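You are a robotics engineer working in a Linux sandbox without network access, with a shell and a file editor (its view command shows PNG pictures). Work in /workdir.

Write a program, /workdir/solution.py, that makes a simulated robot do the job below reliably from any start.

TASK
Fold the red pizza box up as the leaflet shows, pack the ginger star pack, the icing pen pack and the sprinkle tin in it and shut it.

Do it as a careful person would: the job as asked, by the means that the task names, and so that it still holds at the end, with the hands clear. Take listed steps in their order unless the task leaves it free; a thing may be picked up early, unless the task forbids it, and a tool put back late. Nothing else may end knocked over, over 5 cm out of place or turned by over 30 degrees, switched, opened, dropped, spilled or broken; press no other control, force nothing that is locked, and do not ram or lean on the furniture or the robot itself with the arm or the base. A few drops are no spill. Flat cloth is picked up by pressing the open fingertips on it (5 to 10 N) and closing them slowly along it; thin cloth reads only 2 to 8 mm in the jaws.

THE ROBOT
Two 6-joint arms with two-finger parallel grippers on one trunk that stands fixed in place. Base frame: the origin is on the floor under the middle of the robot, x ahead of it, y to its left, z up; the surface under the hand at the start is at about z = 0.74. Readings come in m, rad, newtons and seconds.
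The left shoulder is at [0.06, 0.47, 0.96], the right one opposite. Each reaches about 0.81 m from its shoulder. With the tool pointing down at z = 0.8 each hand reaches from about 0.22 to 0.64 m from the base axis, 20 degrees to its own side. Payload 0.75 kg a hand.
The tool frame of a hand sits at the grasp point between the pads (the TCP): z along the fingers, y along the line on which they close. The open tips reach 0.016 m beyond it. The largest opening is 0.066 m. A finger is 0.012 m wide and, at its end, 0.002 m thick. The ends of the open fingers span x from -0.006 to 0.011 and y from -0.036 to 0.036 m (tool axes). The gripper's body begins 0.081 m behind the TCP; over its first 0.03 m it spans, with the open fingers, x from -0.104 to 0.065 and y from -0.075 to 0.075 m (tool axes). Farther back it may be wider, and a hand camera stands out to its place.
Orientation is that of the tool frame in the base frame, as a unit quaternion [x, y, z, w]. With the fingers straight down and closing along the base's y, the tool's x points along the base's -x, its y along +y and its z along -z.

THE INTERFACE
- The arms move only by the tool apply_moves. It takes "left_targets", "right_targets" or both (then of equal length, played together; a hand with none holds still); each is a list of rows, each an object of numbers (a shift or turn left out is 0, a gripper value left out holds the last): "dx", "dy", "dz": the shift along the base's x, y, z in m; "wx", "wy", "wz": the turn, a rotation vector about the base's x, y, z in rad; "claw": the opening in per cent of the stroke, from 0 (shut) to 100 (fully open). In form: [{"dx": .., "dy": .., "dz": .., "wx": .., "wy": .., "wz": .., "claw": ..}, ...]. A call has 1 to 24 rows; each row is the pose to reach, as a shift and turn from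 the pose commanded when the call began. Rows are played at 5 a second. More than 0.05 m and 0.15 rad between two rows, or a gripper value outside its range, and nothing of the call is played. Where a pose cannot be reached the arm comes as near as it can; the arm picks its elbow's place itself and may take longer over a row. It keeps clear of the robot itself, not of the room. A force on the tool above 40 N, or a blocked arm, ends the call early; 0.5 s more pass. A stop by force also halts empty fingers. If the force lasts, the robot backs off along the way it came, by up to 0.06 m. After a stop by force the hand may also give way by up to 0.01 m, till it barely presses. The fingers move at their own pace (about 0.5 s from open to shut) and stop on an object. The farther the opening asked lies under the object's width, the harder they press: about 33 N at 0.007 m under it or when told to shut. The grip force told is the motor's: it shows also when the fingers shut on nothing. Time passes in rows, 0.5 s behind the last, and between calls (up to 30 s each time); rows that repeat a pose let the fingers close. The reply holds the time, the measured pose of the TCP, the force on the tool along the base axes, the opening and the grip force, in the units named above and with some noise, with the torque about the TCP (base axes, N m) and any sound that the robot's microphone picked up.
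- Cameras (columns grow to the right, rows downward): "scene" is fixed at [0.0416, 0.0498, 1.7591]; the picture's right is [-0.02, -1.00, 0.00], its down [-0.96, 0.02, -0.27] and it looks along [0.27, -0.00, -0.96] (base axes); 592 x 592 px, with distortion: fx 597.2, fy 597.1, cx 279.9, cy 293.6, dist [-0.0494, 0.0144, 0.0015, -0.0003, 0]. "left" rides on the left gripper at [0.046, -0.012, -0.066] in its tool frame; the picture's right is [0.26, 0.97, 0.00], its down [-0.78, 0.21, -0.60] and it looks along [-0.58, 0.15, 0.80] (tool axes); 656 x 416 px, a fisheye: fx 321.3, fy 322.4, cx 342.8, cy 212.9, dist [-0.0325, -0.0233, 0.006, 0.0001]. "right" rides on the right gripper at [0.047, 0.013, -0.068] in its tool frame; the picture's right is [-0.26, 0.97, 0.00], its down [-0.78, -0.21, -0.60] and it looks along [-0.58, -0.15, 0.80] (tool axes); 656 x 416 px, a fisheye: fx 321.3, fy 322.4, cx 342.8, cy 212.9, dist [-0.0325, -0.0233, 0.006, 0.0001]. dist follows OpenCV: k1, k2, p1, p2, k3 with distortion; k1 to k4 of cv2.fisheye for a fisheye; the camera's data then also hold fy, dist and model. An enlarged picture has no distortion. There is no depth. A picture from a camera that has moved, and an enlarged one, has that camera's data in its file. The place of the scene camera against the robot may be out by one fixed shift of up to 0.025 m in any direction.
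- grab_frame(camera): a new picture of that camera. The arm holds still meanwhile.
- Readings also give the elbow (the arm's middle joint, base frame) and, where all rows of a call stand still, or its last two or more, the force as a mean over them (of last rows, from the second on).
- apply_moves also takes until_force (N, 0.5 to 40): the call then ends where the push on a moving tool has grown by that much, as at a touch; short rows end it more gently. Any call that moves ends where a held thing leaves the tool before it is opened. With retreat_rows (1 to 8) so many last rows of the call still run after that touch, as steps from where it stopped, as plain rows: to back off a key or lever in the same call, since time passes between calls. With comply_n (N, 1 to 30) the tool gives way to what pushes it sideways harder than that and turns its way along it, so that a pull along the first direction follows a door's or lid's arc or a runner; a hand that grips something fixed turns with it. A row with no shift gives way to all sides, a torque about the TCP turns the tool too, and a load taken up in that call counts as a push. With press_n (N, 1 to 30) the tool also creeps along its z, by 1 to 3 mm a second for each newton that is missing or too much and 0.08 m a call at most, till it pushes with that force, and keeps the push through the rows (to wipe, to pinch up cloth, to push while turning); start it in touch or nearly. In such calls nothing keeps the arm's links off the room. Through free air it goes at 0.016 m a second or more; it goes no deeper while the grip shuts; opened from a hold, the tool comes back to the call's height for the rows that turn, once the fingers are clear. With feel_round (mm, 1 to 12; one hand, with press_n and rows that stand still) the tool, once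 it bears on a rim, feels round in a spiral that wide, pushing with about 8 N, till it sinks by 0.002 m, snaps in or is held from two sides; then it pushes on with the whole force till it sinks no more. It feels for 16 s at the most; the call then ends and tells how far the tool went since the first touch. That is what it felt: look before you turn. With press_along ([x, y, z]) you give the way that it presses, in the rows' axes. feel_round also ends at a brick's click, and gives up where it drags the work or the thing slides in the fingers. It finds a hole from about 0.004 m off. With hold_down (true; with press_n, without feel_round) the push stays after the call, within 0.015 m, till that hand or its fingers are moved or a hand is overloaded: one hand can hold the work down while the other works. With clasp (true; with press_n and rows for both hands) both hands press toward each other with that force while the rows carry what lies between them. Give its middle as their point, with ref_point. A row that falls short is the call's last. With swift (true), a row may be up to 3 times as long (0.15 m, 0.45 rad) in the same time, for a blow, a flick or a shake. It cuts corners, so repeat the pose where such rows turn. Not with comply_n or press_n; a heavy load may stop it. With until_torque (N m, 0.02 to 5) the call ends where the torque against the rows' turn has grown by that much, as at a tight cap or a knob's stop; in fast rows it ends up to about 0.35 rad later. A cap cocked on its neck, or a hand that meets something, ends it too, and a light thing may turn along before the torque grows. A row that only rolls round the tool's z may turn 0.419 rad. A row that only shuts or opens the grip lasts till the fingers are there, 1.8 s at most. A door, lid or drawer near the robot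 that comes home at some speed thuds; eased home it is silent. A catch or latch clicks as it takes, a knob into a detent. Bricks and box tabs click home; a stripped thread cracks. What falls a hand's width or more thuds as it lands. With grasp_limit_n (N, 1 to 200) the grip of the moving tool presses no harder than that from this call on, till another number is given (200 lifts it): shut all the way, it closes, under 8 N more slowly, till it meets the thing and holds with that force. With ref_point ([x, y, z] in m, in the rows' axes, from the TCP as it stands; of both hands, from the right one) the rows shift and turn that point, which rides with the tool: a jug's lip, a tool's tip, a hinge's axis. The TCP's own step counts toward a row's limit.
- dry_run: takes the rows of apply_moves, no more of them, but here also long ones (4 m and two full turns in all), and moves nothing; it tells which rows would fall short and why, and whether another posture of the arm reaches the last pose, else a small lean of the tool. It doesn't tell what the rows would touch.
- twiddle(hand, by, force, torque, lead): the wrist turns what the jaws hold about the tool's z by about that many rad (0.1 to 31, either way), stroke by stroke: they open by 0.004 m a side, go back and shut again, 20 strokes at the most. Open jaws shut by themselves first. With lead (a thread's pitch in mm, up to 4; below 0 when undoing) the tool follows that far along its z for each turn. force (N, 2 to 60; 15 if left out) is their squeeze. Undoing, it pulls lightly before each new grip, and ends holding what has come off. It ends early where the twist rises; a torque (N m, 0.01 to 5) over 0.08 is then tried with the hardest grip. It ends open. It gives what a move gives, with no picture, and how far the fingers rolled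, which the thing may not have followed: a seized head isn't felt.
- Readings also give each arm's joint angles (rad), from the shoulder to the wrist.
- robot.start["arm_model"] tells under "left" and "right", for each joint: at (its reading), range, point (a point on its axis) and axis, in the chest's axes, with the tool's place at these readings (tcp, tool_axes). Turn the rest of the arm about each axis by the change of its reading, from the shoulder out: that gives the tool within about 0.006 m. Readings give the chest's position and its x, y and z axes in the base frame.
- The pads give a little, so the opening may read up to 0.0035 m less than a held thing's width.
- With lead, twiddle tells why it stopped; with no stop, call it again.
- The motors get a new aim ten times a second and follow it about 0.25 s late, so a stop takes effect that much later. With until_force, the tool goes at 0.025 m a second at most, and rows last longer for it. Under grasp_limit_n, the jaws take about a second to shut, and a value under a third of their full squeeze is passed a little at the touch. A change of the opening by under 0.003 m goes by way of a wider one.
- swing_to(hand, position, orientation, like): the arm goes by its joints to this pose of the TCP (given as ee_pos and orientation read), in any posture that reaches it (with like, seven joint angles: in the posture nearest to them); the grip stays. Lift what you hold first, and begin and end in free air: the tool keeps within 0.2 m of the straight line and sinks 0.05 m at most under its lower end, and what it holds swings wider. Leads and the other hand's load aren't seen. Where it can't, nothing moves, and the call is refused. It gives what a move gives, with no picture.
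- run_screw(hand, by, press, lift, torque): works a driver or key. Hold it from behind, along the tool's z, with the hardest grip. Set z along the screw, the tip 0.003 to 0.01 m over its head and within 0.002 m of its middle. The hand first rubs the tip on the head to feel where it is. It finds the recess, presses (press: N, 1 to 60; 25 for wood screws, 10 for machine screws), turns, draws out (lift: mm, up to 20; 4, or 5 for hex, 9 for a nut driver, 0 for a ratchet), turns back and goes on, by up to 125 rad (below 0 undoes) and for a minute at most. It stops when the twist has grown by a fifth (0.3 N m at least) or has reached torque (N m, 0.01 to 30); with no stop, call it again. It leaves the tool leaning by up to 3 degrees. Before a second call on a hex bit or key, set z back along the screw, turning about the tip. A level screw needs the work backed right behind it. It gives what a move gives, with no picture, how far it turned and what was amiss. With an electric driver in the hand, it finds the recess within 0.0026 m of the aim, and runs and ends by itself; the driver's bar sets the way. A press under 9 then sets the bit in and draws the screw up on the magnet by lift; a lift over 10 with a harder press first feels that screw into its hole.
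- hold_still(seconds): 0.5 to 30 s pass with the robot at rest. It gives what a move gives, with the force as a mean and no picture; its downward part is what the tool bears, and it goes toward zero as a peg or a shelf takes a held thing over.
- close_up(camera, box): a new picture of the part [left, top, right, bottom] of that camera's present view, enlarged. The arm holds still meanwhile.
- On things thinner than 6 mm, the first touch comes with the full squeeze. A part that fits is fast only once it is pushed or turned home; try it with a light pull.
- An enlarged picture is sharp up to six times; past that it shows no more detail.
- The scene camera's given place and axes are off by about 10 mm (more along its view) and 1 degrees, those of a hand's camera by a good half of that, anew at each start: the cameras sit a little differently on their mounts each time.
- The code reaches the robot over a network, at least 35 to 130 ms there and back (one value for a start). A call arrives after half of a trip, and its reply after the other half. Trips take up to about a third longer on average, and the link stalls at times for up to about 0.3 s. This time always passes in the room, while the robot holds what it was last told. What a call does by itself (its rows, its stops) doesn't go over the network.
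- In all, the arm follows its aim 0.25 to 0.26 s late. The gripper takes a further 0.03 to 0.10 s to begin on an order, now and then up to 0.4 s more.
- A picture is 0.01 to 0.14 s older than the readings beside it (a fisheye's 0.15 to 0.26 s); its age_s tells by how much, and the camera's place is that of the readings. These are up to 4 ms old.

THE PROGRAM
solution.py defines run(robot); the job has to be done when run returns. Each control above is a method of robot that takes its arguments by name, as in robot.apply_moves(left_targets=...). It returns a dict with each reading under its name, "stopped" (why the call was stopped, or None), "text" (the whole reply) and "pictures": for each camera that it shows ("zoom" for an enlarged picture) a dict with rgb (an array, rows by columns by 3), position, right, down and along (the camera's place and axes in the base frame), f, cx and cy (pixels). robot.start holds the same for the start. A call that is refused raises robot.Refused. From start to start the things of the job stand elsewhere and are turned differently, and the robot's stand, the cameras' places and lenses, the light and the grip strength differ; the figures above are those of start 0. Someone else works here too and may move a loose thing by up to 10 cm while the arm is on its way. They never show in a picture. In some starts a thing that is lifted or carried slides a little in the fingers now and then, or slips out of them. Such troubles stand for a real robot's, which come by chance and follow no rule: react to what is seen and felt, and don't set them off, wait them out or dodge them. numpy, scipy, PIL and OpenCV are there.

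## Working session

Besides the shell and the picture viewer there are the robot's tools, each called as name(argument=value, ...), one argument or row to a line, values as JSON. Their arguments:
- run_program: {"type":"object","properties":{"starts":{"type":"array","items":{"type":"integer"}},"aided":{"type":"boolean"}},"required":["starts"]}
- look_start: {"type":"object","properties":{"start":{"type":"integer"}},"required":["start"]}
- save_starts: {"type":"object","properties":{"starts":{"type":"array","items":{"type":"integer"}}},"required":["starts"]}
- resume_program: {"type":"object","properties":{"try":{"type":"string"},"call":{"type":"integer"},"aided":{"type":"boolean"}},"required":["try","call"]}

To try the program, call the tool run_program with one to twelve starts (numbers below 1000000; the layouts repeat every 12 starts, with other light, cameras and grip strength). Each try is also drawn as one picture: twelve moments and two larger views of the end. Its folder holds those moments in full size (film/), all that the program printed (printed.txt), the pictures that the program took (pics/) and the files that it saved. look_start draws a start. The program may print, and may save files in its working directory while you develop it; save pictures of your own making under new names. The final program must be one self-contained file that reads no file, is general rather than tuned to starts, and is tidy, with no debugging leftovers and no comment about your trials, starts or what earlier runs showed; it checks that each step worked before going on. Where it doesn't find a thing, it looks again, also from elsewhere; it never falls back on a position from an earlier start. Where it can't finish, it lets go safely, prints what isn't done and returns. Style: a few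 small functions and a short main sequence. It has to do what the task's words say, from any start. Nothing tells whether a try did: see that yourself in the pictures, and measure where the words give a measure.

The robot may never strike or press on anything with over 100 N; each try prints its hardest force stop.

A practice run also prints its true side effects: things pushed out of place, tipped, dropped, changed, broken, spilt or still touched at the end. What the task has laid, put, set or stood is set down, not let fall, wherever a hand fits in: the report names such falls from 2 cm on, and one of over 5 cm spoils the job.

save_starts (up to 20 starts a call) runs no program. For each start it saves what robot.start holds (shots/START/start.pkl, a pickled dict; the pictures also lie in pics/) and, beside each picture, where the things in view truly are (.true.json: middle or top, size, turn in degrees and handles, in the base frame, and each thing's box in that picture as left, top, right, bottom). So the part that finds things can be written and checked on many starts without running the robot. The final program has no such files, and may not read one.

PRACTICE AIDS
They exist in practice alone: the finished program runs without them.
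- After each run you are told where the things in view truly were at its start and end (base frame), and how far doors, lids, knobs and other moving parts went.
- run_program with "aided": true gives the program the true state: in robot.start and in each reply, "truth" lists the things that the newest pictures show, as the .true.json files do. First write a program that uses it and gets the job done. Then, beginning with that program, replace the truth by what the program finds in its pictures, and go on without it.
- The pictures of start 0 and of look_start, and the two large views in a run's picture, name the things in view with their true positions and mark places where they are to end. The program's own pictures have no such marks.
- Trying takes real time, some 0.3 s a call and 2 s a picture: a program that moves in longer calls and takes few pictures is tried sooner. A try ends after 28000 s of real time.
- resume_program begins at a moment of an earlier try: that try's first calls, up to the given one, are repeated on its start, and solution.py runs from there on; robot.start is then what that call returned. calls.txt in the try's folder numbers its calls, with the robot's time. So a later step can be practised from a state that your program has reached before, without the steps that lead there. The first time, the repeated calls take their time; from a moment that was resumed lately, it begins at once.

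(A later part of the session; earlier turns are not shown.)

run_program(
  starts=[26,23,25,27,29,33,34],
  aided=true,
)

```text
start 26: the program ran to its end; ended at 2601 s after 1228 calls; force stops 1, the hardest at 42 N; side effects: none; picture: runs/049_start26/film.png
truly, at the start (base frame, m): red pizza box middle [0.4, -0.038, 0.742], turned -159.0 degrees; ginger star pack middle [0.544, 0.254, 0.753], turned 81.0 degrees; red pizza box inside top [0.4, -0.04, 0.743], turned -159.0 degrees; icing pen pack middle [0.452, 0.254, 0.75], turned -88.0 degrees; sprinkle tin middle [0.369, 0.246, 0.753], turned 172.0 degrees; red pizza box right side middle [0.299, -0.077, 0.742], turned to 0.0 degrees (shut 90.0, open 0.0); red pizza box front wall middle [0.359, 0.067, 0.741], turned to 0.0 degrees (shut 90.0, open 0.0); red pizza box right front ear middle [0.259, 0.028, 0.741], turned to 0.0 degrees (shut 90.0, open 0.0); red pizza box wall top middle [0.349, 0.095, 0.741], turned to 0.0 degrees (shut 90.0, open 0.0); red pizza box back wall middle [0.44, -0.144, 0.742], turned to -0.0 degrees (shut 90.0, open 0.0); red pizza box right back ear middle [0.339, -0.182, 0.742], turned to 0.0 degrees (shut 90.0, open 0.0); red pizza box left side middle [0.501, 0.0, 0.742], turned to 0.0 degrees (shut 90.0, open 0.0); red pizza box inner wall middle [0.338, 0.123, 0.741], turned to 0.0 degrees (shut 90.0, open 0.0); red pizza box left front ear middle [0.46, 0.105, 0.741], turned to 0.0 degrees (shut 90.0, open 0.0); red pizza box left back ear middle [0.541, -0.105, 0.742], turned to 0.0 degrees (shut 90.0, open 0.0); red pizza box lid middle [0.479, -0.245, 0.742], turned to 0.0 degrees (shut 90.0, open 0.0)
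truly, at the end (base frame, m): red pizza box middle [0.388, 0.069, 0.741], turned -179.0 degrees; ginger star pack middle [0.387, 0.108, 0.756], turned 1.0 degrees; red pizza box inside top [0.389, 0.067, 0.743], turned -179.0 degrees; icing pen pack middle [0.39, 0.062, 0.753], turned -179.0 degrees; sprinkle tin middle [0.391, 0.014, 0.756], turned -96.0 degrees; red pizza box lid flap middle [0.395, -0.234, 0.79], turned to 79.8 degrees (shut 90.0, open 0.0); red pizza box right lid wing middle [0.314, -0.154, 0.779], turned to 83.1 degrees (shut 90.0, open 0.0); red pizza box wall top middle [0.387, 0.152, 0.795], turned to 89.7 degrees (shut 90.0, open 0.0); red pizza box front wall middle [0.387, 0.155, 0.768], turned to 89.5 degrees (shut 90.0, open 0.0); red pizza box inner wall middle [0.387, 0.148, 0.768], turned to 89.5 degrees (shut 90.0, open 0.0); red pizza box lid middle [0.393, -0.151, 0.759], turned to -1.9 degrees (shut 90.0, open 0.0); red pizza box left front ear middle [0.439, 0.153, 0.768], turned to 89.6 degrees (shut 90.0, open 0.0); red pizza box left lid wing middle [0.47, -0.151, 0.78], turned to 90.7 degrees (shut 90.0, open 0.0); red pizza box right side middle [0.307, 0.067, 0.768], turned to 89.2 degrees (shut 90.0, open 0.0); red pizza box left side middle [0.47, 0.07, 0.768], turned to 89.2 degrees (shut 90.0, open 0.0); red pizza box back wall middle [0.391, -0.044, 0.745], turned to 8.5 degrees (shut 90.0, open 0.0)
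truly, parts that move: red pizza box right side turns from 90 (shut) to 0 (open) degrees: 0 at the start, 0 to 148.6 on the way, 89.2 at the end; red pizza box front wall turns from 90 (shut) to 0 (open) degrees: 0 at the start, -0.1 to 91 on the way, 89.5 at the end; red pizza box right front ear turns from 90 (shut) to 0 (open) degrees: 0 at the start, -26.5 to 167.4 on the way, 89.6 at the end; red pizza box wall top turns from 90 (shut) to 0 (open) degrees: 0 at the start, -0.2 to 96.8 on the way, 89.7 at the end; red pizza box back wall turns from 90 (shut) to 0 (open) degrees: -0 at the start, -0.5 to 8.5 on the way, 8.5 at the end; red pizza box right back ear turns from 90 (shut) to 0 (open) degrees: 0 at the start, -26.6 to 168.9 on the way, 92.6 at the end; red pizza box left side turns from 90 (shut) to 0 (open) degrees: 0 at the start, 0 to 148.5 on the way, 89.2 at the end; red pizza box inner wall turns from 90 (shut) to 0 (open) degrees: 0 at the start, -0.1 to 106.1 on the way, 89.5 at the end
Stopped, because the lid does not stay shut. Not done: shutting the lid.

start 23: the program ran to its end; ended at 2414 s after 1096 calls; force stops 0; side effects: none; picture: runs/049_start23/film.png
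truly, at the start (base frame, m): red pizza box middle [0.365, -0.057, 0.741], turned -143.0 degrees; ginger star pack middle [0.558, 0.252, 0.753], turned -143.0 degrees; red pizza box inside top [0.366, -0.058, 0.743], turned -143.0 degrees; icing pen pack middle [0.358, 0.274, 0.75], turned -69.0 degrees; sprinkle tin middle [0.265, 0.28, 0.753], turned -70.0 degrees; red pizza box right front ear middle [0.211, -0.032, 0.741], turned to -0.0 degrees (shut 90.0, open 0.0); red pizza box front wall middle [0.296, 0.033, 0.741], turned to -0.0 degrees (shut 90.0, open 0.0); red pizza box right side middle [0.278, -0.122, 0.741], turned to -0.0 degrees (shut 90.0, open 0.0); red pizza box wall top middle [0.278, 0.057, 0.741], turned to -0.0 degrees (shut 90.0, open 0.0); red pizza box inner wall middle [0.261, 0.081, 0.741], turned to -0.0 degrees (shut 90.0, open 0.0); red pizza box left front ear middle [0.383, 0.098, 0.741], turned to -0.0 degrees (shut 90.0, open 0.0); red pizza box left side middle [0.451, 0.008, 0.741], turned to -0.0 degrees (shut 90.0, open 0.0); red pizza box right back ear middle [0.346, -0.212, 0.741], turned to 0.0 degrees (shut 90.0, open 0.0); red pizza box back wall middle [0.433, -0.147, 0.741], turned to -0.0 degrees (shut 90.0, open 0.0); red pizza box left back ear middle [0.519, -0.082, 0.741], turned to 0.0 degrees (shut 90.0, open 0.0); red pizza box lid middle [0.498, -0.234, 0.741], turned to 0.0 degrees (shut 90.0, open 0.0)
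truly, at the end (base frame, m): red pizza box middle [0.396, 0.068, 0.741], turned -178.0 degrees; ginger star pack middle [0.395, 0.106, 0.756], turned -179.0 degrees; red pizza box inside top [0.396, 0.067, 0.743], turned -178.0 degrees; icing pen pack middle [0.398, 0.06, 0.753], turned -179.0 degrees; sprinkle tin middle [0.4, 0.013, 0.756], turned 22.0 degrees; red pizza box lid flap middle [0.404, -0.235, 0.782], turned to 81.5 degrees (shut 90.0, open 0.0); red pizza box wall top middle [0.394, 0.152, 0.795], turned to 89.4 degrees (shut 90.0, open 0.0); red pizza box right lid wing middle [0.326, -0.156, 0.774], turned to 91.7 degrees (shut 90.0, open 0.0); red pizza box front wall middle [0.394, 0.155, 0.768], turned to 89.5 degrees (shut 90.0, open 0.0); red pizza box inner wall middle [0.394, 0.148, 0.768], turned to 89.8 degrees (shut 90.0, open 0.0); red pizza box lid middle [0.402, -0.152, 0.754], turned to -2.3 degrees (shut 90.0, open 0.0); red pizza box left front ear middle [0.446, 0.153, 0.768], turned to 89.6 degrees (shut 90.0, open 0.0); red pizza box left lid wing middle [0.479, -0.152, 0.774], turned to 91.1 degrees (shut 90.0, open 0.0); red pizza box right side middle [0.314, 0.066, 0.768], turned to 89.2 degrees (shut 90.0, open 0.0); red pizza box left side middle [0.478, 0.07, 0.768], turned to 89.2 degrees (shut 90.0, open 0.0); red pizza box back wall middle [0.399, -0.045, 0.745], turned to 6.6 degrees (shut 90.0, open 0.0)
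truly, parts that move: red pizza box right front ear turns from 90 (shut) to 0 (open) degrees: -0 at the start, -27.3 to 172 on the way, 89.6 at the end; red pizza box front wall turns from 90 (shut) to 0 (open) degrees: -0 at the start, -0 to 90.8 on the way, 89.5 at the end; red pizza box right side turns from 90 (shut) to 0 (open) degrees: -0 at the start, -0 to 146.1 on the way, 89.2 at the end; red pizza box wall top turns from 90 (shut) to 0 (open) degrees: -0 at the start, -0.2 to 96.1 on the way, 89.4 at the end; red pizza box inner wall turns from 90 (shut) to 0 (open) degrees: -0 at the start, -0.1 to 112 on the way, 89.8 at the end; red pizza box left front ear turns from 90 (shut) to 0 (open) degrees: -0 at the start, -24.9 to 168 on the way, 89.6 at the end; red pizza box left side turns from 90 (shut) to 0 (open) degrees: -0 at the start, -0 to 145.2 on the way, 89.2 at the end; red pizza box right back ear turns from 90 (shut) to 0 (open) degrees: 0 at the start, -27.3 to 165.8 on the way, 90.8 at the end
Stopped, because the lid does not stay shut. Not done: shutting the lid.

start 25: the program ran to its end; ended at 2585 s after 1190 calls; force stops 2, the hardest at 40 N; side effects: none; picture: runs/049_start25/film.png
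truly, at the start (base frame, m): red pizza box middle [0.404, -0.022, 0.741], turned -171.0 degrees; ginger star pack middle [0.613, 0.357, 0.753], turned 110.0 degrees; red pizza box inside top [0.404, -0.024, 0.743], turned -171.0 degrees; icing pen pack middle [0.491, 0.359, 0.75], turned -100.0 degrees; sprinkle tin middle [0.314, 0.254, 0.753], turned 58.0 degrees; red pizza box right side middle [0.297, -0.039, 0.741], turned to -0.0 degrees (shut 90.0, open 0.0); red pizza box right front ear middle [0.279, 0.072, 0.741], turned to -0.0 degrees (shut 90.0, open 0.0); red pizza box front wall middle [0.386, 0.09, 0.741], turned to -0.0 degrees (shut 90.0, open 0.0); red pizza box wall top middle [0.381, 0.119, 0.741], turned to -0.0 degrees (shut 90.0, open 0.0); red pizza box right back ear middle [0.315, -0.15, 0.741], turned to 0.0 degrees (shut 90.0, open 0.0); red pizza box back wall middle [0.422, -0.134, 0.741], turned to -0.0 degrees (shut 90.0, open 0.0); red pizza box inner wall middle [0.376, 0.148, 0.741], turned to -0.0 degrees (shut 90.0, open 0.0); red pizza box left side middle [0.511, -0.005, 0.741], turned to -0.0 degrees (shut 90.0, open 0.0); red pizza box left front ear middle [0.492, 0.106, 0.741], turned to -0.0 degrees (shut 90.0, open 0.0); red pizza box left back ear middle [0.528, -0.116, 0.741], turned to 0.0 degrees (shut 90.0, open 0.0); red pizza box lid middle [0.439, -0.24, 0.741], turned to 0.0 degrees (shut 90.0, open 0.0)
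truly, at the end (base frame, m): red pizza box middle [0.391, 0.072, 0.741], turned -179.0 degrees; red pizza box inside top [0.391, 0.07, 0.743], turned -179.0 degrees; red pizza box wall top middle [0.389, 0.155, 0.794], turned to 90.6 degrees (shut 90.0, open 0.0); red pizza box front wall middle [0.389, 0.159, 0.768], turned to 89.5 degrees (shut 90.0, open 0.0); red pizza box lid flap middle [0.389, 0.147, 0.778], turned to 88.8 degrees (shut 90.0, open 0.0); red pizza box right lid wing middle [0.313, 0.067, 0.777], turned to 88.0 degrees (shut 90.0, open 0.0); red pizza box lid middle [0.391, 0.065, 0.797], turned to 90.6 degrees (shut 90.0, open 0.0); red pizza box right side middle [0.309, 0.07, 0.768], turned to 89.5 degrees (shut 90.0, open 0.0); red pizza box left side middle [0.473, 0.074, 0.768], turned to 89.4 degrees (shut 90.0, open 0.0)
truly, parts that move: red pizza box right side turns from 90 (shut) to 0 (open) degrees: -0 at the start, -0 to 149.3 on the way, 89.5 at the end; red pizza box right front ear turns from 90 (shut) to 0 (open) degrees: -0 at the start, -29.3 to 165.9 on the way, 89.6 at the end; red pizza box front wall turns from 90 (shut) to 0 (open) degrees: -0 at the start, -0.1 to 90.6 on the way, 89.5 at the end; red pizza box wall top turns from 90 (shut) to 0 (open) degrees: -0 at the start, -0.2 to 96.2 on the way, 90.6 at the end; red pizza box right back ear turns from 90 (shut) to 0 (open) degrees: 0 at the start, -29.5 to 165.5 on the way, 89.4 at the end; red pizza box back wall turns from 90 (shut) to 0 (open) degrees: -0 at the start, -0.8 to 90.5 on the way, 87.5 at the end; red pizza box inner wall turns from 90 (shut) to 0 (open) degrees: -0 at the start, -0.2 to 99.2 on the way, 88.6 at the end; red pizza box left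 side turns from 90 (shut) to 0 (open) degrees: -0 at the start, -0 to 147.3 on the way, 89.4 at the end
The box is folded, packed and shut.

start 27: the program ran to its end; ended at 2307 s after 1039 calls; force stops 0; side effects: none; picture: runs/049_start27/film.png
truly, at the start (base frame, m): red pizza box middle [0.384, -0.041, 0.741], turned -149.0 degrees; ginger star pack middle [0.553, 0.266, 0.753], turned -147.0 degrees; red pizza box inside top [0.385, -0.043, 0.743], turned -149.0 degrees; icing pen pack middle [0.414, 0.316, 0.75], turned -27.0 degrees; sprinkle tin middle [0.292, 0.272, 0.753], turned 170.0 degrees; red pizza box right front ear middle [0.234, 0.0, 0.741], turned to -0.0 degrees (shut 90.0, open 0.0); red pizza box right side middle [0.291, -0.097, 0.741], turned to -0.0 degrees (shut 90.0, open 0.0); red pizza box front wall middle [0.326, 0.056, 0.741], turned to -0.0 degrees (shut 90.0, open 0.0); red pizza box wall top middle [0.311, 0.082, 0.741], turned to -0.0 degrees (shut 90.0, open 0.0); red pizza box inner wall middle [0.296, 0.107, 0.741], turned to -0.0 degrees (shut 90.0, open 0.0); red pizza box right back ear middle [0.349, -0.193, 0.741], turned to 0.0 degrees (shut 90.0, open 0.0); red pizza box back wall middle [0.442, -0.139, 0.741], turned to -0.0 degrees (shut 90.0, open 0.0); red pizza box left front ear middle [0.419, 0.111, 0.741], turned to -0.0 degrees (shut 90.0, open 0.0); red pizza box left side middle [0.477, 0.014, 0.741], turned to -0.0 degrees (shut 90.0, open 0.0); red pizza box left back ear middle [0.535, -0.083, 0.741], turned to 0.0 degrees (shut 90.0, open 0.0); red pizza box right lid wing middle [0.415, -0.284, 0.741], turned to 0.0 degrees (shut 90.0, open 0.0)
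truly, at the end (base frame, m): red pizza box middle [0.388, 0.073, 0.741], turned -178.0 degrees; ginger star pack middle [0.387, 0.112, 0.756], turned -178.0 degrees; red pizza box inside top [0.388, 0.071, 0.743], turned -178.0 degrees; icing pen pack middle [0.387, 0.067, 0.753], turned 2.0 degrees; sprinkle tin middle [0.391, 0.017, 0.756], turned 37.0 degrees; red pizza box lid flap middle [0.399, -0.229, 0.786], turned to 81.4 degrees (shut 90.0, open 0.0); red pizza box right lid wing middle [0.318, -0.152, 0.777], turned to 85.7 degrees (shut 90.0, open 0.0); red pizza box wall top middle [0.385, 0.156, 0.795], turned to 89.8 degrees (shut 90.0, open 0.0); red pizza box front wall middle [0.385, 0.16, 0.768], turned to 89.5 degrees (shut 90.0, open 0.0); red pizza box inner wall middle [0.385, 0.153, 0.768], turned to 89.4 degrees (shut 90.0, open 0.0); red pizza box lid middle [0.396, -0.147, 0.756], turned to -2.3 degrees (shut 90.0, open 0.0); red pizza box left front ear middle [0.438, 0.158, 0.768], turned to 89.6 degrees (shut 90.0, open 0.0); red pizza box left lid wing middle [0.476, -0.146, 0.777], turned to 83.6 degrees (shut 90.0, open 0.0); red pizza box right side middle [0.306, 0.07, 0.768], turned to 89.3 degrees (shut 90.0, open 0.0); red pizza box left side middle [0.47, 0.076, 0.768], turned to 89.2 degrees (shut 90.0, open 0.0); red pizza box back wall middle [0.392, -0.04, 0.745], turned to 7.7 degrees (shut 90.0, open 0.0)
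truly, parts that move: red pizza box right front ear turns from 90 (shut) to 0 (open) degrees: -0 at the start, -26.5 to 165.9 on the way, 89.6 at the end; red pizza box right side turns from 90 (shut) to 0 (open) degrees: -0 at the start, -0 to 145.8 on the way, 89.3 at the end; red pizza box front wall turns from 90 (shut) to 0 (open) degrees: -0 at the start, -0 to 90.5 on the way, 89.5 at the end; red pizza box wall top turns from 90 (shut) to 0 (open) degrees: -0 at the start, -0.2 to 96.2 on the way, 89.8 at the end; red pizza box inner wall turns from 90 (shut) to 0 (open) degrees: -0 at the start, -0.1 to 109.7 on the way, 89.4 at the end; red pizza box right back ear turns from 90 (shut) to 0 (open) degrees: 0 at the start, -26.4 to 165.5 on the way, 91.1 at the end; red pizza box back wall turns from 90 (shut) to 0 (open) degrees: -0 at the start, -0.5 to 7.7 on the way, 7.7 at the end; red pizza box left front ear turns from 90 (shut) to 0 (open) degrees: -0 at the start, -30.2 to 167.1 on the way, 89.6 at the end
Stopped, because the lid does not stay shut. Not done: shutting the lid.

start 29: the program ran to its end; ended at 1681 s after 749 calls; force stops 0; side effects: none; picture: runs/049_start29/film.png
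truly, at the start (base frame, m): red pizza box middle [0.438, -0.076, 0.741], turned 159.0 degrees; ginger star pack middle [0.558, 0.371, 0.753], turned 36.0 degrees; red pizza box inside top [0.437, -0.078, 0.743], turned 159.0 degrees; icing pen pack middle [0.328, 0.369, 0.75], turned 20.0 degrees; sprinkle tin middle [0.514, 0.26, 0.753], turned -82.0 degrees; red pizza box right side middle [0.337, -0.038, 0.741], turned to -0.0 degrees (shut 90.0, open 0.0); red pizza box right front ear middle [0.376, 0.067, 0.741], turned to -0.0 degrees (shut 90.0, open 0.0); red pizza box right back ear middle [0.297, -0.144, 0.741], turned to 0.0 degrees (shut 90.0, open 0.0); red pizza box front wall middle [0.478, 0.03, 0.741], turned to -0.0 degrees (shut 90.0, open 0.0); red pizza box back wall middle [0.398, -0.182, 0.741], turned to -0.0 degrees (shut 90.0, open 0.0); red pizza box wall top middle [0.488, 0.058, 0.741], turned to -0.0 degrees (shut 90.0, open 0.0); red pizza box inner wall middle [0.498, 0.085, 0.741], turned to -0.0 degrees (shut 90.0, open 0.0); red pizza box right lid wing middle [0.268, -0.252, 0.741], turned to 0.0 degrees (shut 90.0, open 0.0); red pizza box left side middle [0.539, -0.114, 0.741], turned to -0.0 degrees (shut 90.0, open 0.0); red pizza box lid middle [0.36, -0.283, 0.741], turned to 0.0 degrees (shut 90.0, open 0.0); red pizza box left front ear middle [0.578, -0.009, 0.741], turned to -0.0 degrees (shut 90.0, open 0.0)
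truly, at the end (base frame, m): red pizza box middle [0.389, -0.04, 0.741], turned 179.0 degrees; ginger star pack middle [0.558, 0.371, 0.753], turned 36.0 degrees; red pizza box inside top [0.389, -0.041, 0.743], turned 179.0 degrees; icing pen pack middle [0.328, 0.369, 0.75], turned 20.0 degrees; sprinkle tin middle [0.514, 0.26, 0.753], turned -82.0 degrees; red pizza box lid flap middle [0.381, -0.364, 0.741], turned to 0.0 degrees (shut 90.0, open 0.0); red pizza box right lid wing middle [0.286, -0.262, 0.742], turned to 0.2 degrees (shut 90.0, open 0.0); red pizza box lid middle [0.384, -0.261, 0.742], turned to -0.1 degrees (shut 90.0, open 0.0); red pizza box left lid wing middle [0.481, -0.266, 0.742], turned to 0.1 degrees (shut 90.0, open 0.0); red pizza box right back ear middle [0.332, -0.121, 0.77], turned to 90.8 degrees (shut 90.0, open 0.0); red pizza box back wall middle [0.386, -0.153, 0.742], turned to 0.1 degrees (shut 90.0, open 0.0); red pizza box left back ear middle [0.44, -0.124, 0.769], turned to 89.2 degrees (shut 90.0, open 0.0); red pizza box wall top middle [0.392, 0.08, 0.787], turned to 36.7 degrees (shut 90.0, open 0.0); red pizza box inner wall middle [0.391, 0.055, 0.799], turned to 71.9 degrees (shut 90.0, open 0.0); red pizza box front wall middle [0.391, 0.063, 0.763], turned to 52.0 degrees (shut 90.0, open 0.0); red pizza box right front ear middle [0.336, 0.045, 0.77], turned to 89.1 degrees (shut 90.0, open 0.0)
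truly, parts that move: red pizza box right side turns from 90 (shut) to 0 (open) degrees: -0 at the start, -0 to 148.3 on the way, 85 at the end; red pizza box right front ear turns from 90 (shut) to 0 (open) degrees: -0 at the start, -25.6 to 167.6 on the way, 89.1 at the end; red pizza box right back ear turns from 90 (shut) to 0 (open) degrees: 0 at the start, -25.8 to 166.5 on the way, 90.8 at the end; red pizza box front wall turns from 90 (shut) to 0 (open) degrees: -0 at the start, -0.1 to 91.3 on the way, 52 at the end; red pizza box back wall turns from 90 (shut) to 0 (open) degrees: -0 at the start, -0.2 to 1.1 on the way, 0.1 at the end; red pizza box wall top turns from 90 (shut) to 0 (open) degrees: -0 at the start, -0.2 to 65.7 on the way, 36.7 at the end; red pizza box inner wall turns from 90 (shut) to 0 (open) degrees: -0 at the start, -0.2 to 121.5 on the way, 71.9 at the end; red pizza box right lid wing turns from 90 (shut) to 0 (open) degrees: 0 at the start, 0 to 0.3 on the way, 0.2 at the end
Stopped, because the front wall does not lock. Not done: the front wall, the lid's wings and flap, packing, shutting the lid.

start 33: the program ran to its end; ended at 1867 s after 878 calls; force stops 0; side effects: none; picture: runs/049_start33/film.png
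truly, at the start (base frame, m): red pizza box middle [0.419, 0.004, 0.741], turned -177.0 degrees; ginger star pack middle [0.592, 0.305, 0.753], turned -8.0 degrees; red pizza box inside top [0.419, 0.002, 0.743], turned -177.0 degrees; icing pen pack middle [0.437, 0.298, 0.75], turned -64.0 degrees; sprinkle tin middle [0.333, 0.263, 0.753], turned -107.0 degrees; red pizza box right side middle [0.311, -0.002, 0.741], turned to -0.0 degrees (shut 90.0, open 0.0); red pizza box right back ear middle [0.317, -0.115, 0.741], turned to 0.0 degrees (shut 90.0, open 0.0); red pizza box back wall middle [0.425, -0.109, 0.741], turned to -0.0 degrees (shut 90.0, open 0.0); red pizza box right front ear middle [0.305, 0.11, 0.741], turned to -0.0 degrees (shut 90.0, open 0.0); red pizza box front wall middle [0.412, 0.117, 0.741], turned to -0.0 degrees (shut 90.0, open 0.0); red pizza box left side middle [0.527, 0.01, 0.741], turned to -0.0 degrees (shut 90.0, open 0.0); red pizza box right lid wing middle [0.334, -0.226, 0.741], turned to 0.0 degrees (shut 90.0, open 0.0); red pizza box left back ear middle [0.533, -0.103, 0.741], turned to 0.0 degrees (shut 90.0, open 0.0); red pizza box wall top middle [0.411, 0.147, 0.741], turned to -0.0 degrees (shut 90.0, open 0.0); red pizza box lid middle [0.431, -0.217, 0.741], turned to 0.0 degrees (shut 90.0, open 0.0); red pizza box inner wall middle [0.409, 0.176, 0.741], turned to -0.0 degrees (shut 90.0, open 0.0)
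truly, at the end (base frame, m): red pizza box middle [0.377, 0.073, 0.741], turned 174.0 degrees; ginger star pack middle [0.592, 0.305, 0.753], turned -8.0 degrees; red pizza box inside top [0.377, 0.071, 0.743], turned 174.0 degrees; icing pen pack middle [0.437, 0.298, 0.75], turned -64.0 degrees; sprinkle tin middle [0.333, 0.263, 0.753], turned -107.0 degrees; red pizza box lid flap middle [0.34, -0.25, 0.742], turned to 0.4 degrees (shut 90.0, open 0.0); red pizza box wall top middle [0.386, 0.156, 0.795], turned to 90.0 degrees (shut 90.0, open 0.0); red pizza box front wall middle [0.387, 0.159, 0.768], turned to 89.5 degrees (shut 90.0, open 0.0); red pizza box inner wall middle [0.386, 0.152, 0.768], turned to 89.2 degrees (shut 90.0, open 0.0); red pizza box left lid wing middle [0.43, -0.159, 0.762], turned to 85.0 degrees (shut 90.0, open 0.0); red pizza box lid middle [0.352, -0.147, 0.741], turned to 0.0 degrees (shut 90.0, open 0.0); red pizza box right lid wing middle [0.255, -0.139, 0.742], turned to 0.6 degrees (shut 90.0, open 0.0); red pizza box left front ear middle [0.438, 0.15, 0.768], turned to 89.6 degrees (shut 90.0, open 0.0); red pizza box right side middle [0.296, 0.082, 0.768], turned to 89.3 degrees (shut 90.0, open 0.0); red pizza box left side middle [0.458, 0.064, 0.768], turned to 89.2 degrees (shut 90.0, open 0.0); red pizza box back wall middle [0.364, -0.04, 0.741], turned to -0.0 degrees (shut 90.0, open 0.0)
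truly, parts that move: red pizza box right side turns from 90 (shut) to 0 (open) degrees: -0 at the start, -0 to 148.4 on the way, 89.3 at the end; red pizza box right back ear turns from 90 (shut) to 0 (open) degrees: 0 at the start, -26.5 to 165.2 on the way, 91.7 at the end; red pizza box back wall turns from 90 (shut) to 0 (open) degrees: -0 at the start, -0.6 to 0.9 on the way, -0 at the end; red pizza box right front ear turns from 90 (shut) to 0 (open) degrees: -0 at the start, -26.4 to 166.4 on the way, 89.6 at the end; red pizza box front wall turns from 90 (shut) to 0 (open) degrees: -0 at the start, -0.1 to 90.6 on the way, 89.5 at the end; red pizza box left side turns from 90 (shut) to 0 (open) degrees: -0 at the start, -0 to 148.8 on the way, 89.2 at the end; red pizza box right lid wing turns from 90 (shut) to 0 (open) degrees: 0 at the start, 0 to 0.6 on the way, 0.6 at the end; red pizza box left back ear turns from 90 (shut) to 0 (open) degrees: 0 at the start, -27.8 to 165.6 on the way, 90.3 at the end
Stopped, because the wing stays at 3 degrees. Not done: the lid's wings and flap, packing, shutting the lid.

start 34: the program ran to its end; ended at 2386 s after 1129 calls; force stops 0; side effects: none; picture: runs/049_start34/film.png
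truly, at the start (base frame, m): red pizza box middle [0.398, -0.049, 0.741], turned -174.0 degrees; ginger star pack middle [0.539, 0.25, 0.753], turned 175.0 degrees; red pizza box inside top [0.398, -0.05, 0.743], turned -174.0 degrees; icing pen pack middle [0.408, 0.267, 0.75], turned -91.0 degrees; sprinkle tin middle [0.32, 0.227, 0.753], turned 15.0 degrees; red pizza box inner wall middle [0.381, 0.123, 0.741], turned to -0.0 degrees (shut 90.0, open 0.0); red pizza box right side middle [0.291, -0.06, 0.741], turned to -0.0 degrees (shut 90.0, open 0.0); red pizza box right front ear middle [0.279, 0.052, 0.741], turned to -0.0 degrees (shut 90.0, open 0.0); red pizza box wall top middle [0.384, 0.094, 0.741], turned to -0.0 degrees (shut 90.0, open 0.0); red pizza box front wall middle [0.387, 0.064, 0.741], turned to -0.0 degrees (shut 90.0, open 0.0); red pizza box right back ear middle [0.302, -0.172, 0.741], turned to 0.0 degrees (shut 90.0, open 0.0); red pizza box back wall middle [0.41, -0.161, 0.741], turned to -0.0 degrees (shut 90.0, open 0.0); red pizza box left front ear middle [0.494, 0.074, 0.741], turned to -0.0 degrees (shut 90.0, open 0.0); red pizza box left side middle [0.506, -0.038, 0.741], turned to -0.0 degrees (shut 90.0, open 0.0); red pizza box left back ear middle [0.517, -0.15, 0.741], turned to 0.0 degrees (shut 90.0, open 0.0); red pizza box right lid wing middle [0.324, -0.282, 0.741], turned to 0.0 degrees (shut 90.0, open 0.0)
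truly, at the end (base frame, m): red pizza box middle [0.397, 0.074, 0.741], turned -178.0 degrees; ginger star pack middle [0.395, 0.111, 0.756], turned -178.0 degrees; red pizza box inside top [0.397, 0.072, 0.743], turned -178.0 degrees; icing pen pack middle [0.397, 0.066, 0.753], turned -178.0 degrees; sprinkle tin middle [0.397, 0.017, 0.756], turned -74.0 degrees; red pizza box lid flap middle [0.409, -0.23, 0.783], turned to 79.5 degrees (shut 90.0, open 0.0); red pizza box wall top middle [0.394, 0.157, 0.795], turned to 89.8 degrees (shut 90.0, open 0.0); red pizza box right lid wing middle [0.328, -0.151, 0.775], turned to 86.8 degrees (shut 90.0, open 0.0); red pizza box front wall middle [0.394, 0.161, 0.768], turned to 89.5 degrees (shut 90.0, open 0.0); red pizza box inner wall middle [0.394, 0.154, 0.768], turned to 89.5 degrees (shut 90.0, open 0.0); red pizza box lid middle [0.406, -0.147, 0.754], turned to -2.1 degrees (shut 90.0, open 0.0); red pizza box left front ear middle [0.447, 0.159, 0.768], turned to 89.6 degrees (shut 90.0, open 0.0); red pizza box left lid wing middle [0.483, -0.145, 0.775], turned to 89.9 degrees (shut 90.0, open 0.0); red pizza box right side middle [0.316, 0.071, 0.768], turned to 89.2 degrees (shut 90.0, open 0.0); red pizza box left side middle [0.479, 0.077, 0.768], turned to 89.2 degrees (shut 90.0, open 0.0); red pizza box back wall middle [0.402, -0.039, 0.745], turned to 6.7 degrees (shut 90.0, open 0.0)
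truly, parts that move: red pizza box inner wall turns from 90 (shut) to 0 (open) degrees: -0 at the start, -0.2 to 106.1 on the way, 89.5 at the end; red pizza box right side turns from 90 (shut) to 0 (open) degrees: -0 at the start, -0 to 146 on the way, 89.2 at the end; red pizza box right front ear turns from 90 (shut) to 0 (open) degrees: -0 at the start, -27.1 to 170.6 on the way, 89.6 at the end; red pizza box wall top turns from 90 (shut) to 0 (open) degrees: -0 at the start, -0.2 to 93.8 on the way, 89.8 at the end; red pizza box front wall turns from 90 (shut) to 0 (open) degrees: -0 at the start, -0 to 90.6 on the way, 89.5 at the end; red pizza box right back ear turns from 90 (shut) to 0 (open) degrees: 0 at the start, -27 to 165.5 on the way, 89.4 at the end; red pizza box back wall turns from 90 (shut) to 0 (open) degrees: -0 at the start, -0.8 to 6.7 on the way, 6.7 at the end; red pizza box left front ear turns from 90 (shut) to 0 (open) degrees: -0 at the start, -20.5 to 169.4 on the way, 89.6 at the end
Stopped, because the lid does not stay shut. Not done: shutting the lid.
```

```bash
cd /workdir; for s in 26 25 34; do echo "== $s"; sed -n '/^lift_lid/,$p' runs/049_start$s/log.txt | cut -c1-200; done
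```

```text
== 26
lift_lid [c 0.5]
     lifted lid=12 | r [   1 -229  172] e[0 0 1] w2 G32 F[-7 -8 -2] => #69 t2391 q0.88 395 62 -0 back=4 lid=-0 | T back=6 lid=-2 | err  top=-10 ear--=4 ear++=5 ear+-=4
lift_lid [c 0.5]
     lifted lid=12 | r [  -1 -229  172] e[1 2 2] w2 G32 F[-7 -8  0] => #70 t2454 q0.89 396 62 0 back=5 lid=-0 | T back=6 lid=-2 | err [ 1 -2  0] top=-10 ear--=4 ear++=5 ear+-=4
lift_lid [c 0.5]
     lifted lid=11 | r [   0 -230  170] e[1 0 0] w2 G32 F[-7 -8 -1] => #71 t2516 q0.87 396 62 1 back=5 lid=2 | T back=8 lid=-2 | err [ 1 -2  0] top=-10 ear--=4 ear++=5 ear+-=5 lid=4
lift_lid [c 0.4]
     lifted lid=10 | r [   1 -229  175] e[ 0 -2  1] w2 G31 F[-7 -8 -2] => #72 t2580 q0.89 395 66 1 back=8 lid=-1 | T back=8 lid=-2 | err [ 1 -3  0] ear-+=-4 top=-11 ear--=4 ear++=5 ear+-=5 flap=4

END t2600 real3006 side-=89 front=90 ear-+=90 top=90 back=8 ear--=93 side+=89 inner=90 ear++=90 ear+-=91 lid=-2 wing-=83 flap=80 wing+=91 true [-0. 39.] z16 yaw0 tilt0 true [ 2. -7.] z13 yaw0 tilt0 tr
== 25
lift_lid [c 0.4]
     lifted lid=11 | r [   2 -228  173] e[2 1 2] w2 G33 F[-6 -9 -1] => #65 t2329 q0.85 396 63 1 back=5 lid=-2 | T back=5 lid=-2 | err [ 1 -3  0] ear-+=-4 top=-12 ear--=6 ear++=5 ear+-=5 flap=5
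lift_lid [c 0.6]
     lifted lid=10 flap=82 | r [   1 -235  169] e[ 2 -1  1] w2 G33 F[-6 -8 -1] => #66 t2392 q0.84 395 63 0 back=5 lid=1 | T back=6 lid=-2 flap=79 | err [ 1 -3  0] ear-+=-4 top=-13 ear--=5 ear++=5 ear+
lift_lid [c 0.4]
     lifted lid=11 | r [  -1 -228  173] e[0 1 1] w2 G33 F[-6 -8 -1] => #67 t2454 q0.82 395 63 1 back=5 lid=2 | T back=8 lid=-2 | err [ 1 -3  0] ear-+=-4 top=-13 ear--=5 ear++=5 ear+-=5 lid=4
close_lid
     ajar back=90 lid=51 | r [ -3 -74  60] e[-3  2 -3] w51 G0 F[-2 -3  0]
     tucked back=87 lid=85 flap=108 | l [ 2 59 68] e[2 1 1] w26 G2 F[1 0 2]
     shut back=90 lid=90 flap=90 | l [-2 65 56] e[-2  1  0] w26 G1 F[-1 -1 16] => #68 t2564 q0.81 396 68 1 back=88 lid=103 | T back=88 lid=91 | err [ 1 -3  0] ear-+=-4 top=-13 ear--=6 ear++=5 ear+-=5 

END t2585 real3055 side-=90 ear-+=90 front=90 top=91 ear--=89 back=88 inner=89 side+=89 ear++=90 ear+-=89 lid=91 wing-=88 flap=89 wing+=90 true [ 1. 39.] z16 yaw0 tilt0 true [ 1. -7.] z13 yaw0 tilt0 t
== 34
lift_lid
     lifted lid=12 | r [  -1 -236  166] e[-3 -1 -1] w2 G34 F[-6 -9 -1] => #63 t2180 q0.92 396 67 1 back=5 lid=-1 | T back=5 lid=-2 | err [ 0 -3  0] ear-+=-4 top=-10
lift_lid
     lifted lid=12 | r [  -1 -232  172] e[0 1 2] w2 G33 F[-8 -9 -1] => #64 t2242 q0.91 396 68 1 back=5 lid=-1 | T back=6 lid=-2 | err  ear-+=-4 top=-10
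lift_lid
     lifted lid=11 | r [  -1 -234  169] e[ 0 -1  0] w2 G33 F[-6 -8 -2] => #65 t2303 q0.93 396 68 1 back=5 lid=-2 | T back=5 lid=-2 | err [ 0 -2  0] ear-+=-4 top=-10
lift_lid
     lifted lid=11 | r [   0 -234  168] e[0 2 1] w2 G33 F[-8 -9 -2] => #66 t2365 q0.93 395 69 2 back=5 lid=-0 | T back=7 lid=-2 | err [ 0 -2  0] ear-+=-4 top=-11

END t2386 real2749 inner=90 side-=89 ear-+=90 top=90 front=90 ear--=89 back=7 ear++=90 side+=89 ear+-=90 wing-=87 lid=-2 flap=80 wing+=90 true [-1. 37.] z16 yaw0 tilt0 true [-0. -8.] z13 yaw0 tilt0 tr
```

```bash
cd /workdir; for s in 29 27 34; do echo == $s; sed -n '/^roll_front/,/^raise_flap/p' runs/049_start$s/log.txt | cut -c1-150 | head -12; done; echo; sed -n '/^raise_flap wing-/,$p' runs/049_start33/log.txt | cut -c1-170 | head -16
```

```text
== 29
roll_frontcarry_box [c 0.6]
     front side-=84 ear-+=102 front=91 top=55 inner=8 ear++=100 | l [-4 68 57] e[-4  0 -3] w46 G2 F[-3  4  0]
     front side-=87 ear-+=89 front=88 top=61 inner=84 side+=87 ear++=89 | l [-7 77 33] e[0 0 0] w25 G2 F[0 0 0]
     front top=66 inner=103 | l [-10  83  22] e[-10  10 -25] w22 G1 F[-2  1  5]
     front ear-+=92 front=91 top=36 inner=59 ear++=93 | l [ 0 73 59] e[ 0  2 -5] w45 G2 F[-4  8 -5]
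     front top=48 inner=81 | l [-1 71 39] e[-1  6 -7] w35 G2 F[-3  4  2]
     front top=52 inner=94 | l [ 2 72 29] e[ 2  3 -3] w29 G2 F[0 0 6]
     front top=61 inner=119 ear++=90 | l [ 2 83 25] e[4 2 3] w8 G14 F[ 5 -4  2]
     squeezed  | l [ 2 83 25] e[4 2 4] w8 G21 F[ 4 -5  2]
     slid  | l [ 2 83 22] e[4 3 1] w8 G17 F[ 6 -9  8]
     slid  | l [ 2 83 18] e[ 4  3 -3] w8 G16 F[ 7 -9 14]
     opened  | l [-5 88  4] e[ -8   7 -14] w20 G0 F[-5  2  5] => #23 t1296 q0.92 391 -37 -1 front=53 top=18 inner=88 | T ear-+=89 front=52 top=37 inne
== 27
roll_frontcarry_box [c 0.6]
     front side-=86 front=90 top=49 inner=9 ear++=94 | l [-6 72 60] e[-5 -3  0] w46 G0 F[-3  3  0]
     front side-=90 front=86 top=86 inner=41 ear++=90 side+=90 | l [-6 80 42] e[-5  2 -9] w26 G4 F[-1  1 14]
     front front=89 top=96 inner=64 | l [-11  81  27] e[-11   3 -20] w24 G3 F[ 0 -2  7]
     front side-=87 top=54 inner=35 | l [-5 73 59] e[-5 -2 -4] w44 G2 F[-1  5 -5]
     front top=75 inner=51 | l [-6 70 38] e[-6  0 -8] w37 G2 F[-4  6  2]
     front top=89 inner=54 | l [-3 73 29] e[0 0 0] w30 G3 F[-1  1  0]
     front side-=90 inner=73 | l [-1 78 25] e[-1 -6  4] w18 G21 F[ 4 -6  3]
     squeezed  | l [-1 79 25] e[-1 -6  4] w18 G21 F[ 4 -5  2]
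     rocked top=70 inner=110 | l [-2 82 25] e[-1 -2  3] w8 G23 F[ 4 -6  3] <HEARD click, click>
     slid top=81 inner=99 | l [-2 83 20] e[-1 -2 -2] w9 G12 F[ 5 -8 10]
     opened inner=96 | l [-6 86  8] e[ -5   4 -12] w20 G0 F[-5  7  2] => #19 t1007 q0.85 392 -44 -1 front=91 top=72 inner=54 | T front=90 top=83 inner
== 34
roll_frontcarry_box [c 0.6]
     front inner=8 side-=87 top=49 front=91 ear++=96 | l [-5 72 60] e[-4 -2  0] w45 G0 F[-3  5  2]
     front inner=33 side-=90 top=88 front=86 ear++=92 side+=91 | l [-5 78 42] e[-4  1 -8] w26 G7 F[-2  1 12]
     front inner=67 top=94 front=89 | l [-15  79  23] e[-15   4 -25] w22 G2 F[-1 -2  4]
     front inner=36 side-=87 top=53 side+=85 | l [-4 74 59] e[-3 -1 -4] w44 G2 F[-2  6 -6]
     front inner=52 top=75 | l [-5 71 38] e[-4  3 -8] w36 G1 F[-6  9  2]
     front inner=56 top=87 side+=89 | l [-2 72 29] e[-2  1 -3] w30 G2 F[0 0 6]
     front inner=81 | l [-2 78 25] e[-1 -4  4] w17 G28 F[ 5 -4  3]
     squeezed top=84 | l [-2 78 25] e[ 0 -4  4] w17 G28 F[ 4 -4  1]
     rocked inner=106 top=74 | l [ 0 83 24] e[1 0 2] w8 G24 F[ 4 -8  2] <HEARD click, click>
     slid inner=100 top=80 | l [ 0 83 20] e[ 1  0 -2] w8 G16 F[ 4 -6 10]
     opened  | l [-6 87  8] e[ -5   4 -12] w20 G0 F[-5  5  2] => #21 t1050 q0.88 392 -37 -1 front=91 top=72 inner=54 | T inner=98 top=81 front=90 | er

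raise_flap wing- [c -0.3] <REACH right row 1 (row 1: the arm would meet the robot's body; short by 0.003 m an> => #33 t1609 q0.85 383 70 -7 wing-=4 | T wing-=1 | err  ear
raise_flap wing- [c -0.3] <REACH right row 1 (row 1: the arm would meet the robot's body; short by 0.005 m an> => #34 t1626 q0.87 383 70 -7 wing-=3 | T wing-=1 | err  ear
raise_flap wing- [c -0.3] <REACH right row 1 (row 1: the arm would meet the robot's body; short by 0.007 m an> => #35 t1647 q0.86 383 70 -7 wing-=4 | T wing-=1 | err  ear
raise_flap wing- [c -0.3] <REACH right row 1 (row 1: the arm would meet the robot's body; short by 0.005 m an> => #36 t1667 q0.84 383 70 -7 wing-=4 | T wing-=1 | err  ear
raise_flap wing- [c -0.3] <REACH right row 1 (row 1: the arm would meet the robot's body; short by 0.004 m an> => #37 t1683 q0.85 383 70 -7 wing-=4 | T wing-=1 | err  ear
raise_flap wing- [c -0.3] <REACH right row 1 (row 1: the arm would meet the robot's body; short by 0.003 m an> => #38 t1698 q0.86 383 70 -7 wing-=4 | T wing-=1 | err  ear
raise_flap wing- [c -0.3] <REACH right row 1 (row 1: the arm would meet the robot's body; short by 0.004 m an> => #39 t1714 q0.85 383 70 -7 wing-=4 | T wing-=1 | err  ear
raise_flap wing- [c -0.3] <REACH right row 1 (row 1: the arm would meet the robot's body; short by 0.003 m an> => #40 t1731 q0.86 383 70 -7 wing-=4 | T wing-=1 | err  ear
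raise_flap wing- [c -0.3] <REACH right row 2 (row 2: the arm would meet the robot's body; short by 0.003 m an> => #41 t1752 q0.85 382 69 -7 wing-=3 | T wing-=1 | err  ear
raise_flap wing- [c -0.3] <REACH right row 1 (row 1: the arm would meet the robot's body; short by 0.004 m an> => #42 t1771 q0.85 382 69 -7 wing-=3 | T wing-=1 | err  ear
raise_flap wing- [c -0.3] <REACH right row 1 (row 1: the arm would meet the robot's body; short by 0.005 m an> => #43 t1787 q0.86 382 69 -7 wing-=3 | T wing-=1 | err  ear
raise_flap wing- [c -0.3] <REACH right row 1 (row 1: the arm would meet the robot's body; short by 0.01 m and> => #44 t1807 q0.85 382 69 -7 wing-=3 | T wing-=1 | err  ear
raise_flap wing- [c -0.3] <REACH right row 1 (row 1: the arm would meet the robot's body; short by 0.005 m an> => #45 t1826 q0.86 382 69 -7 wing-=4 | T wing-=1 | err  ear
raise_flap wing- [c -0.3] <REACH right row 1 (row 1: the arm would meet the robot's body; short by 0.009 m an> => #46 t1847 q0.86 382 69 -7 wing-=3 | T wing-=1 | err  ear

END t1867 real2136 side-=89 ear--=92 ear-+=90 front=90 side+=89 ear+-=90 top=90 inner=89 wing+=85 ear++=90 true [190. 253.] z13 yaw-2 tilt0 true [ 36. 230.] z10 yaw-58 ti
```

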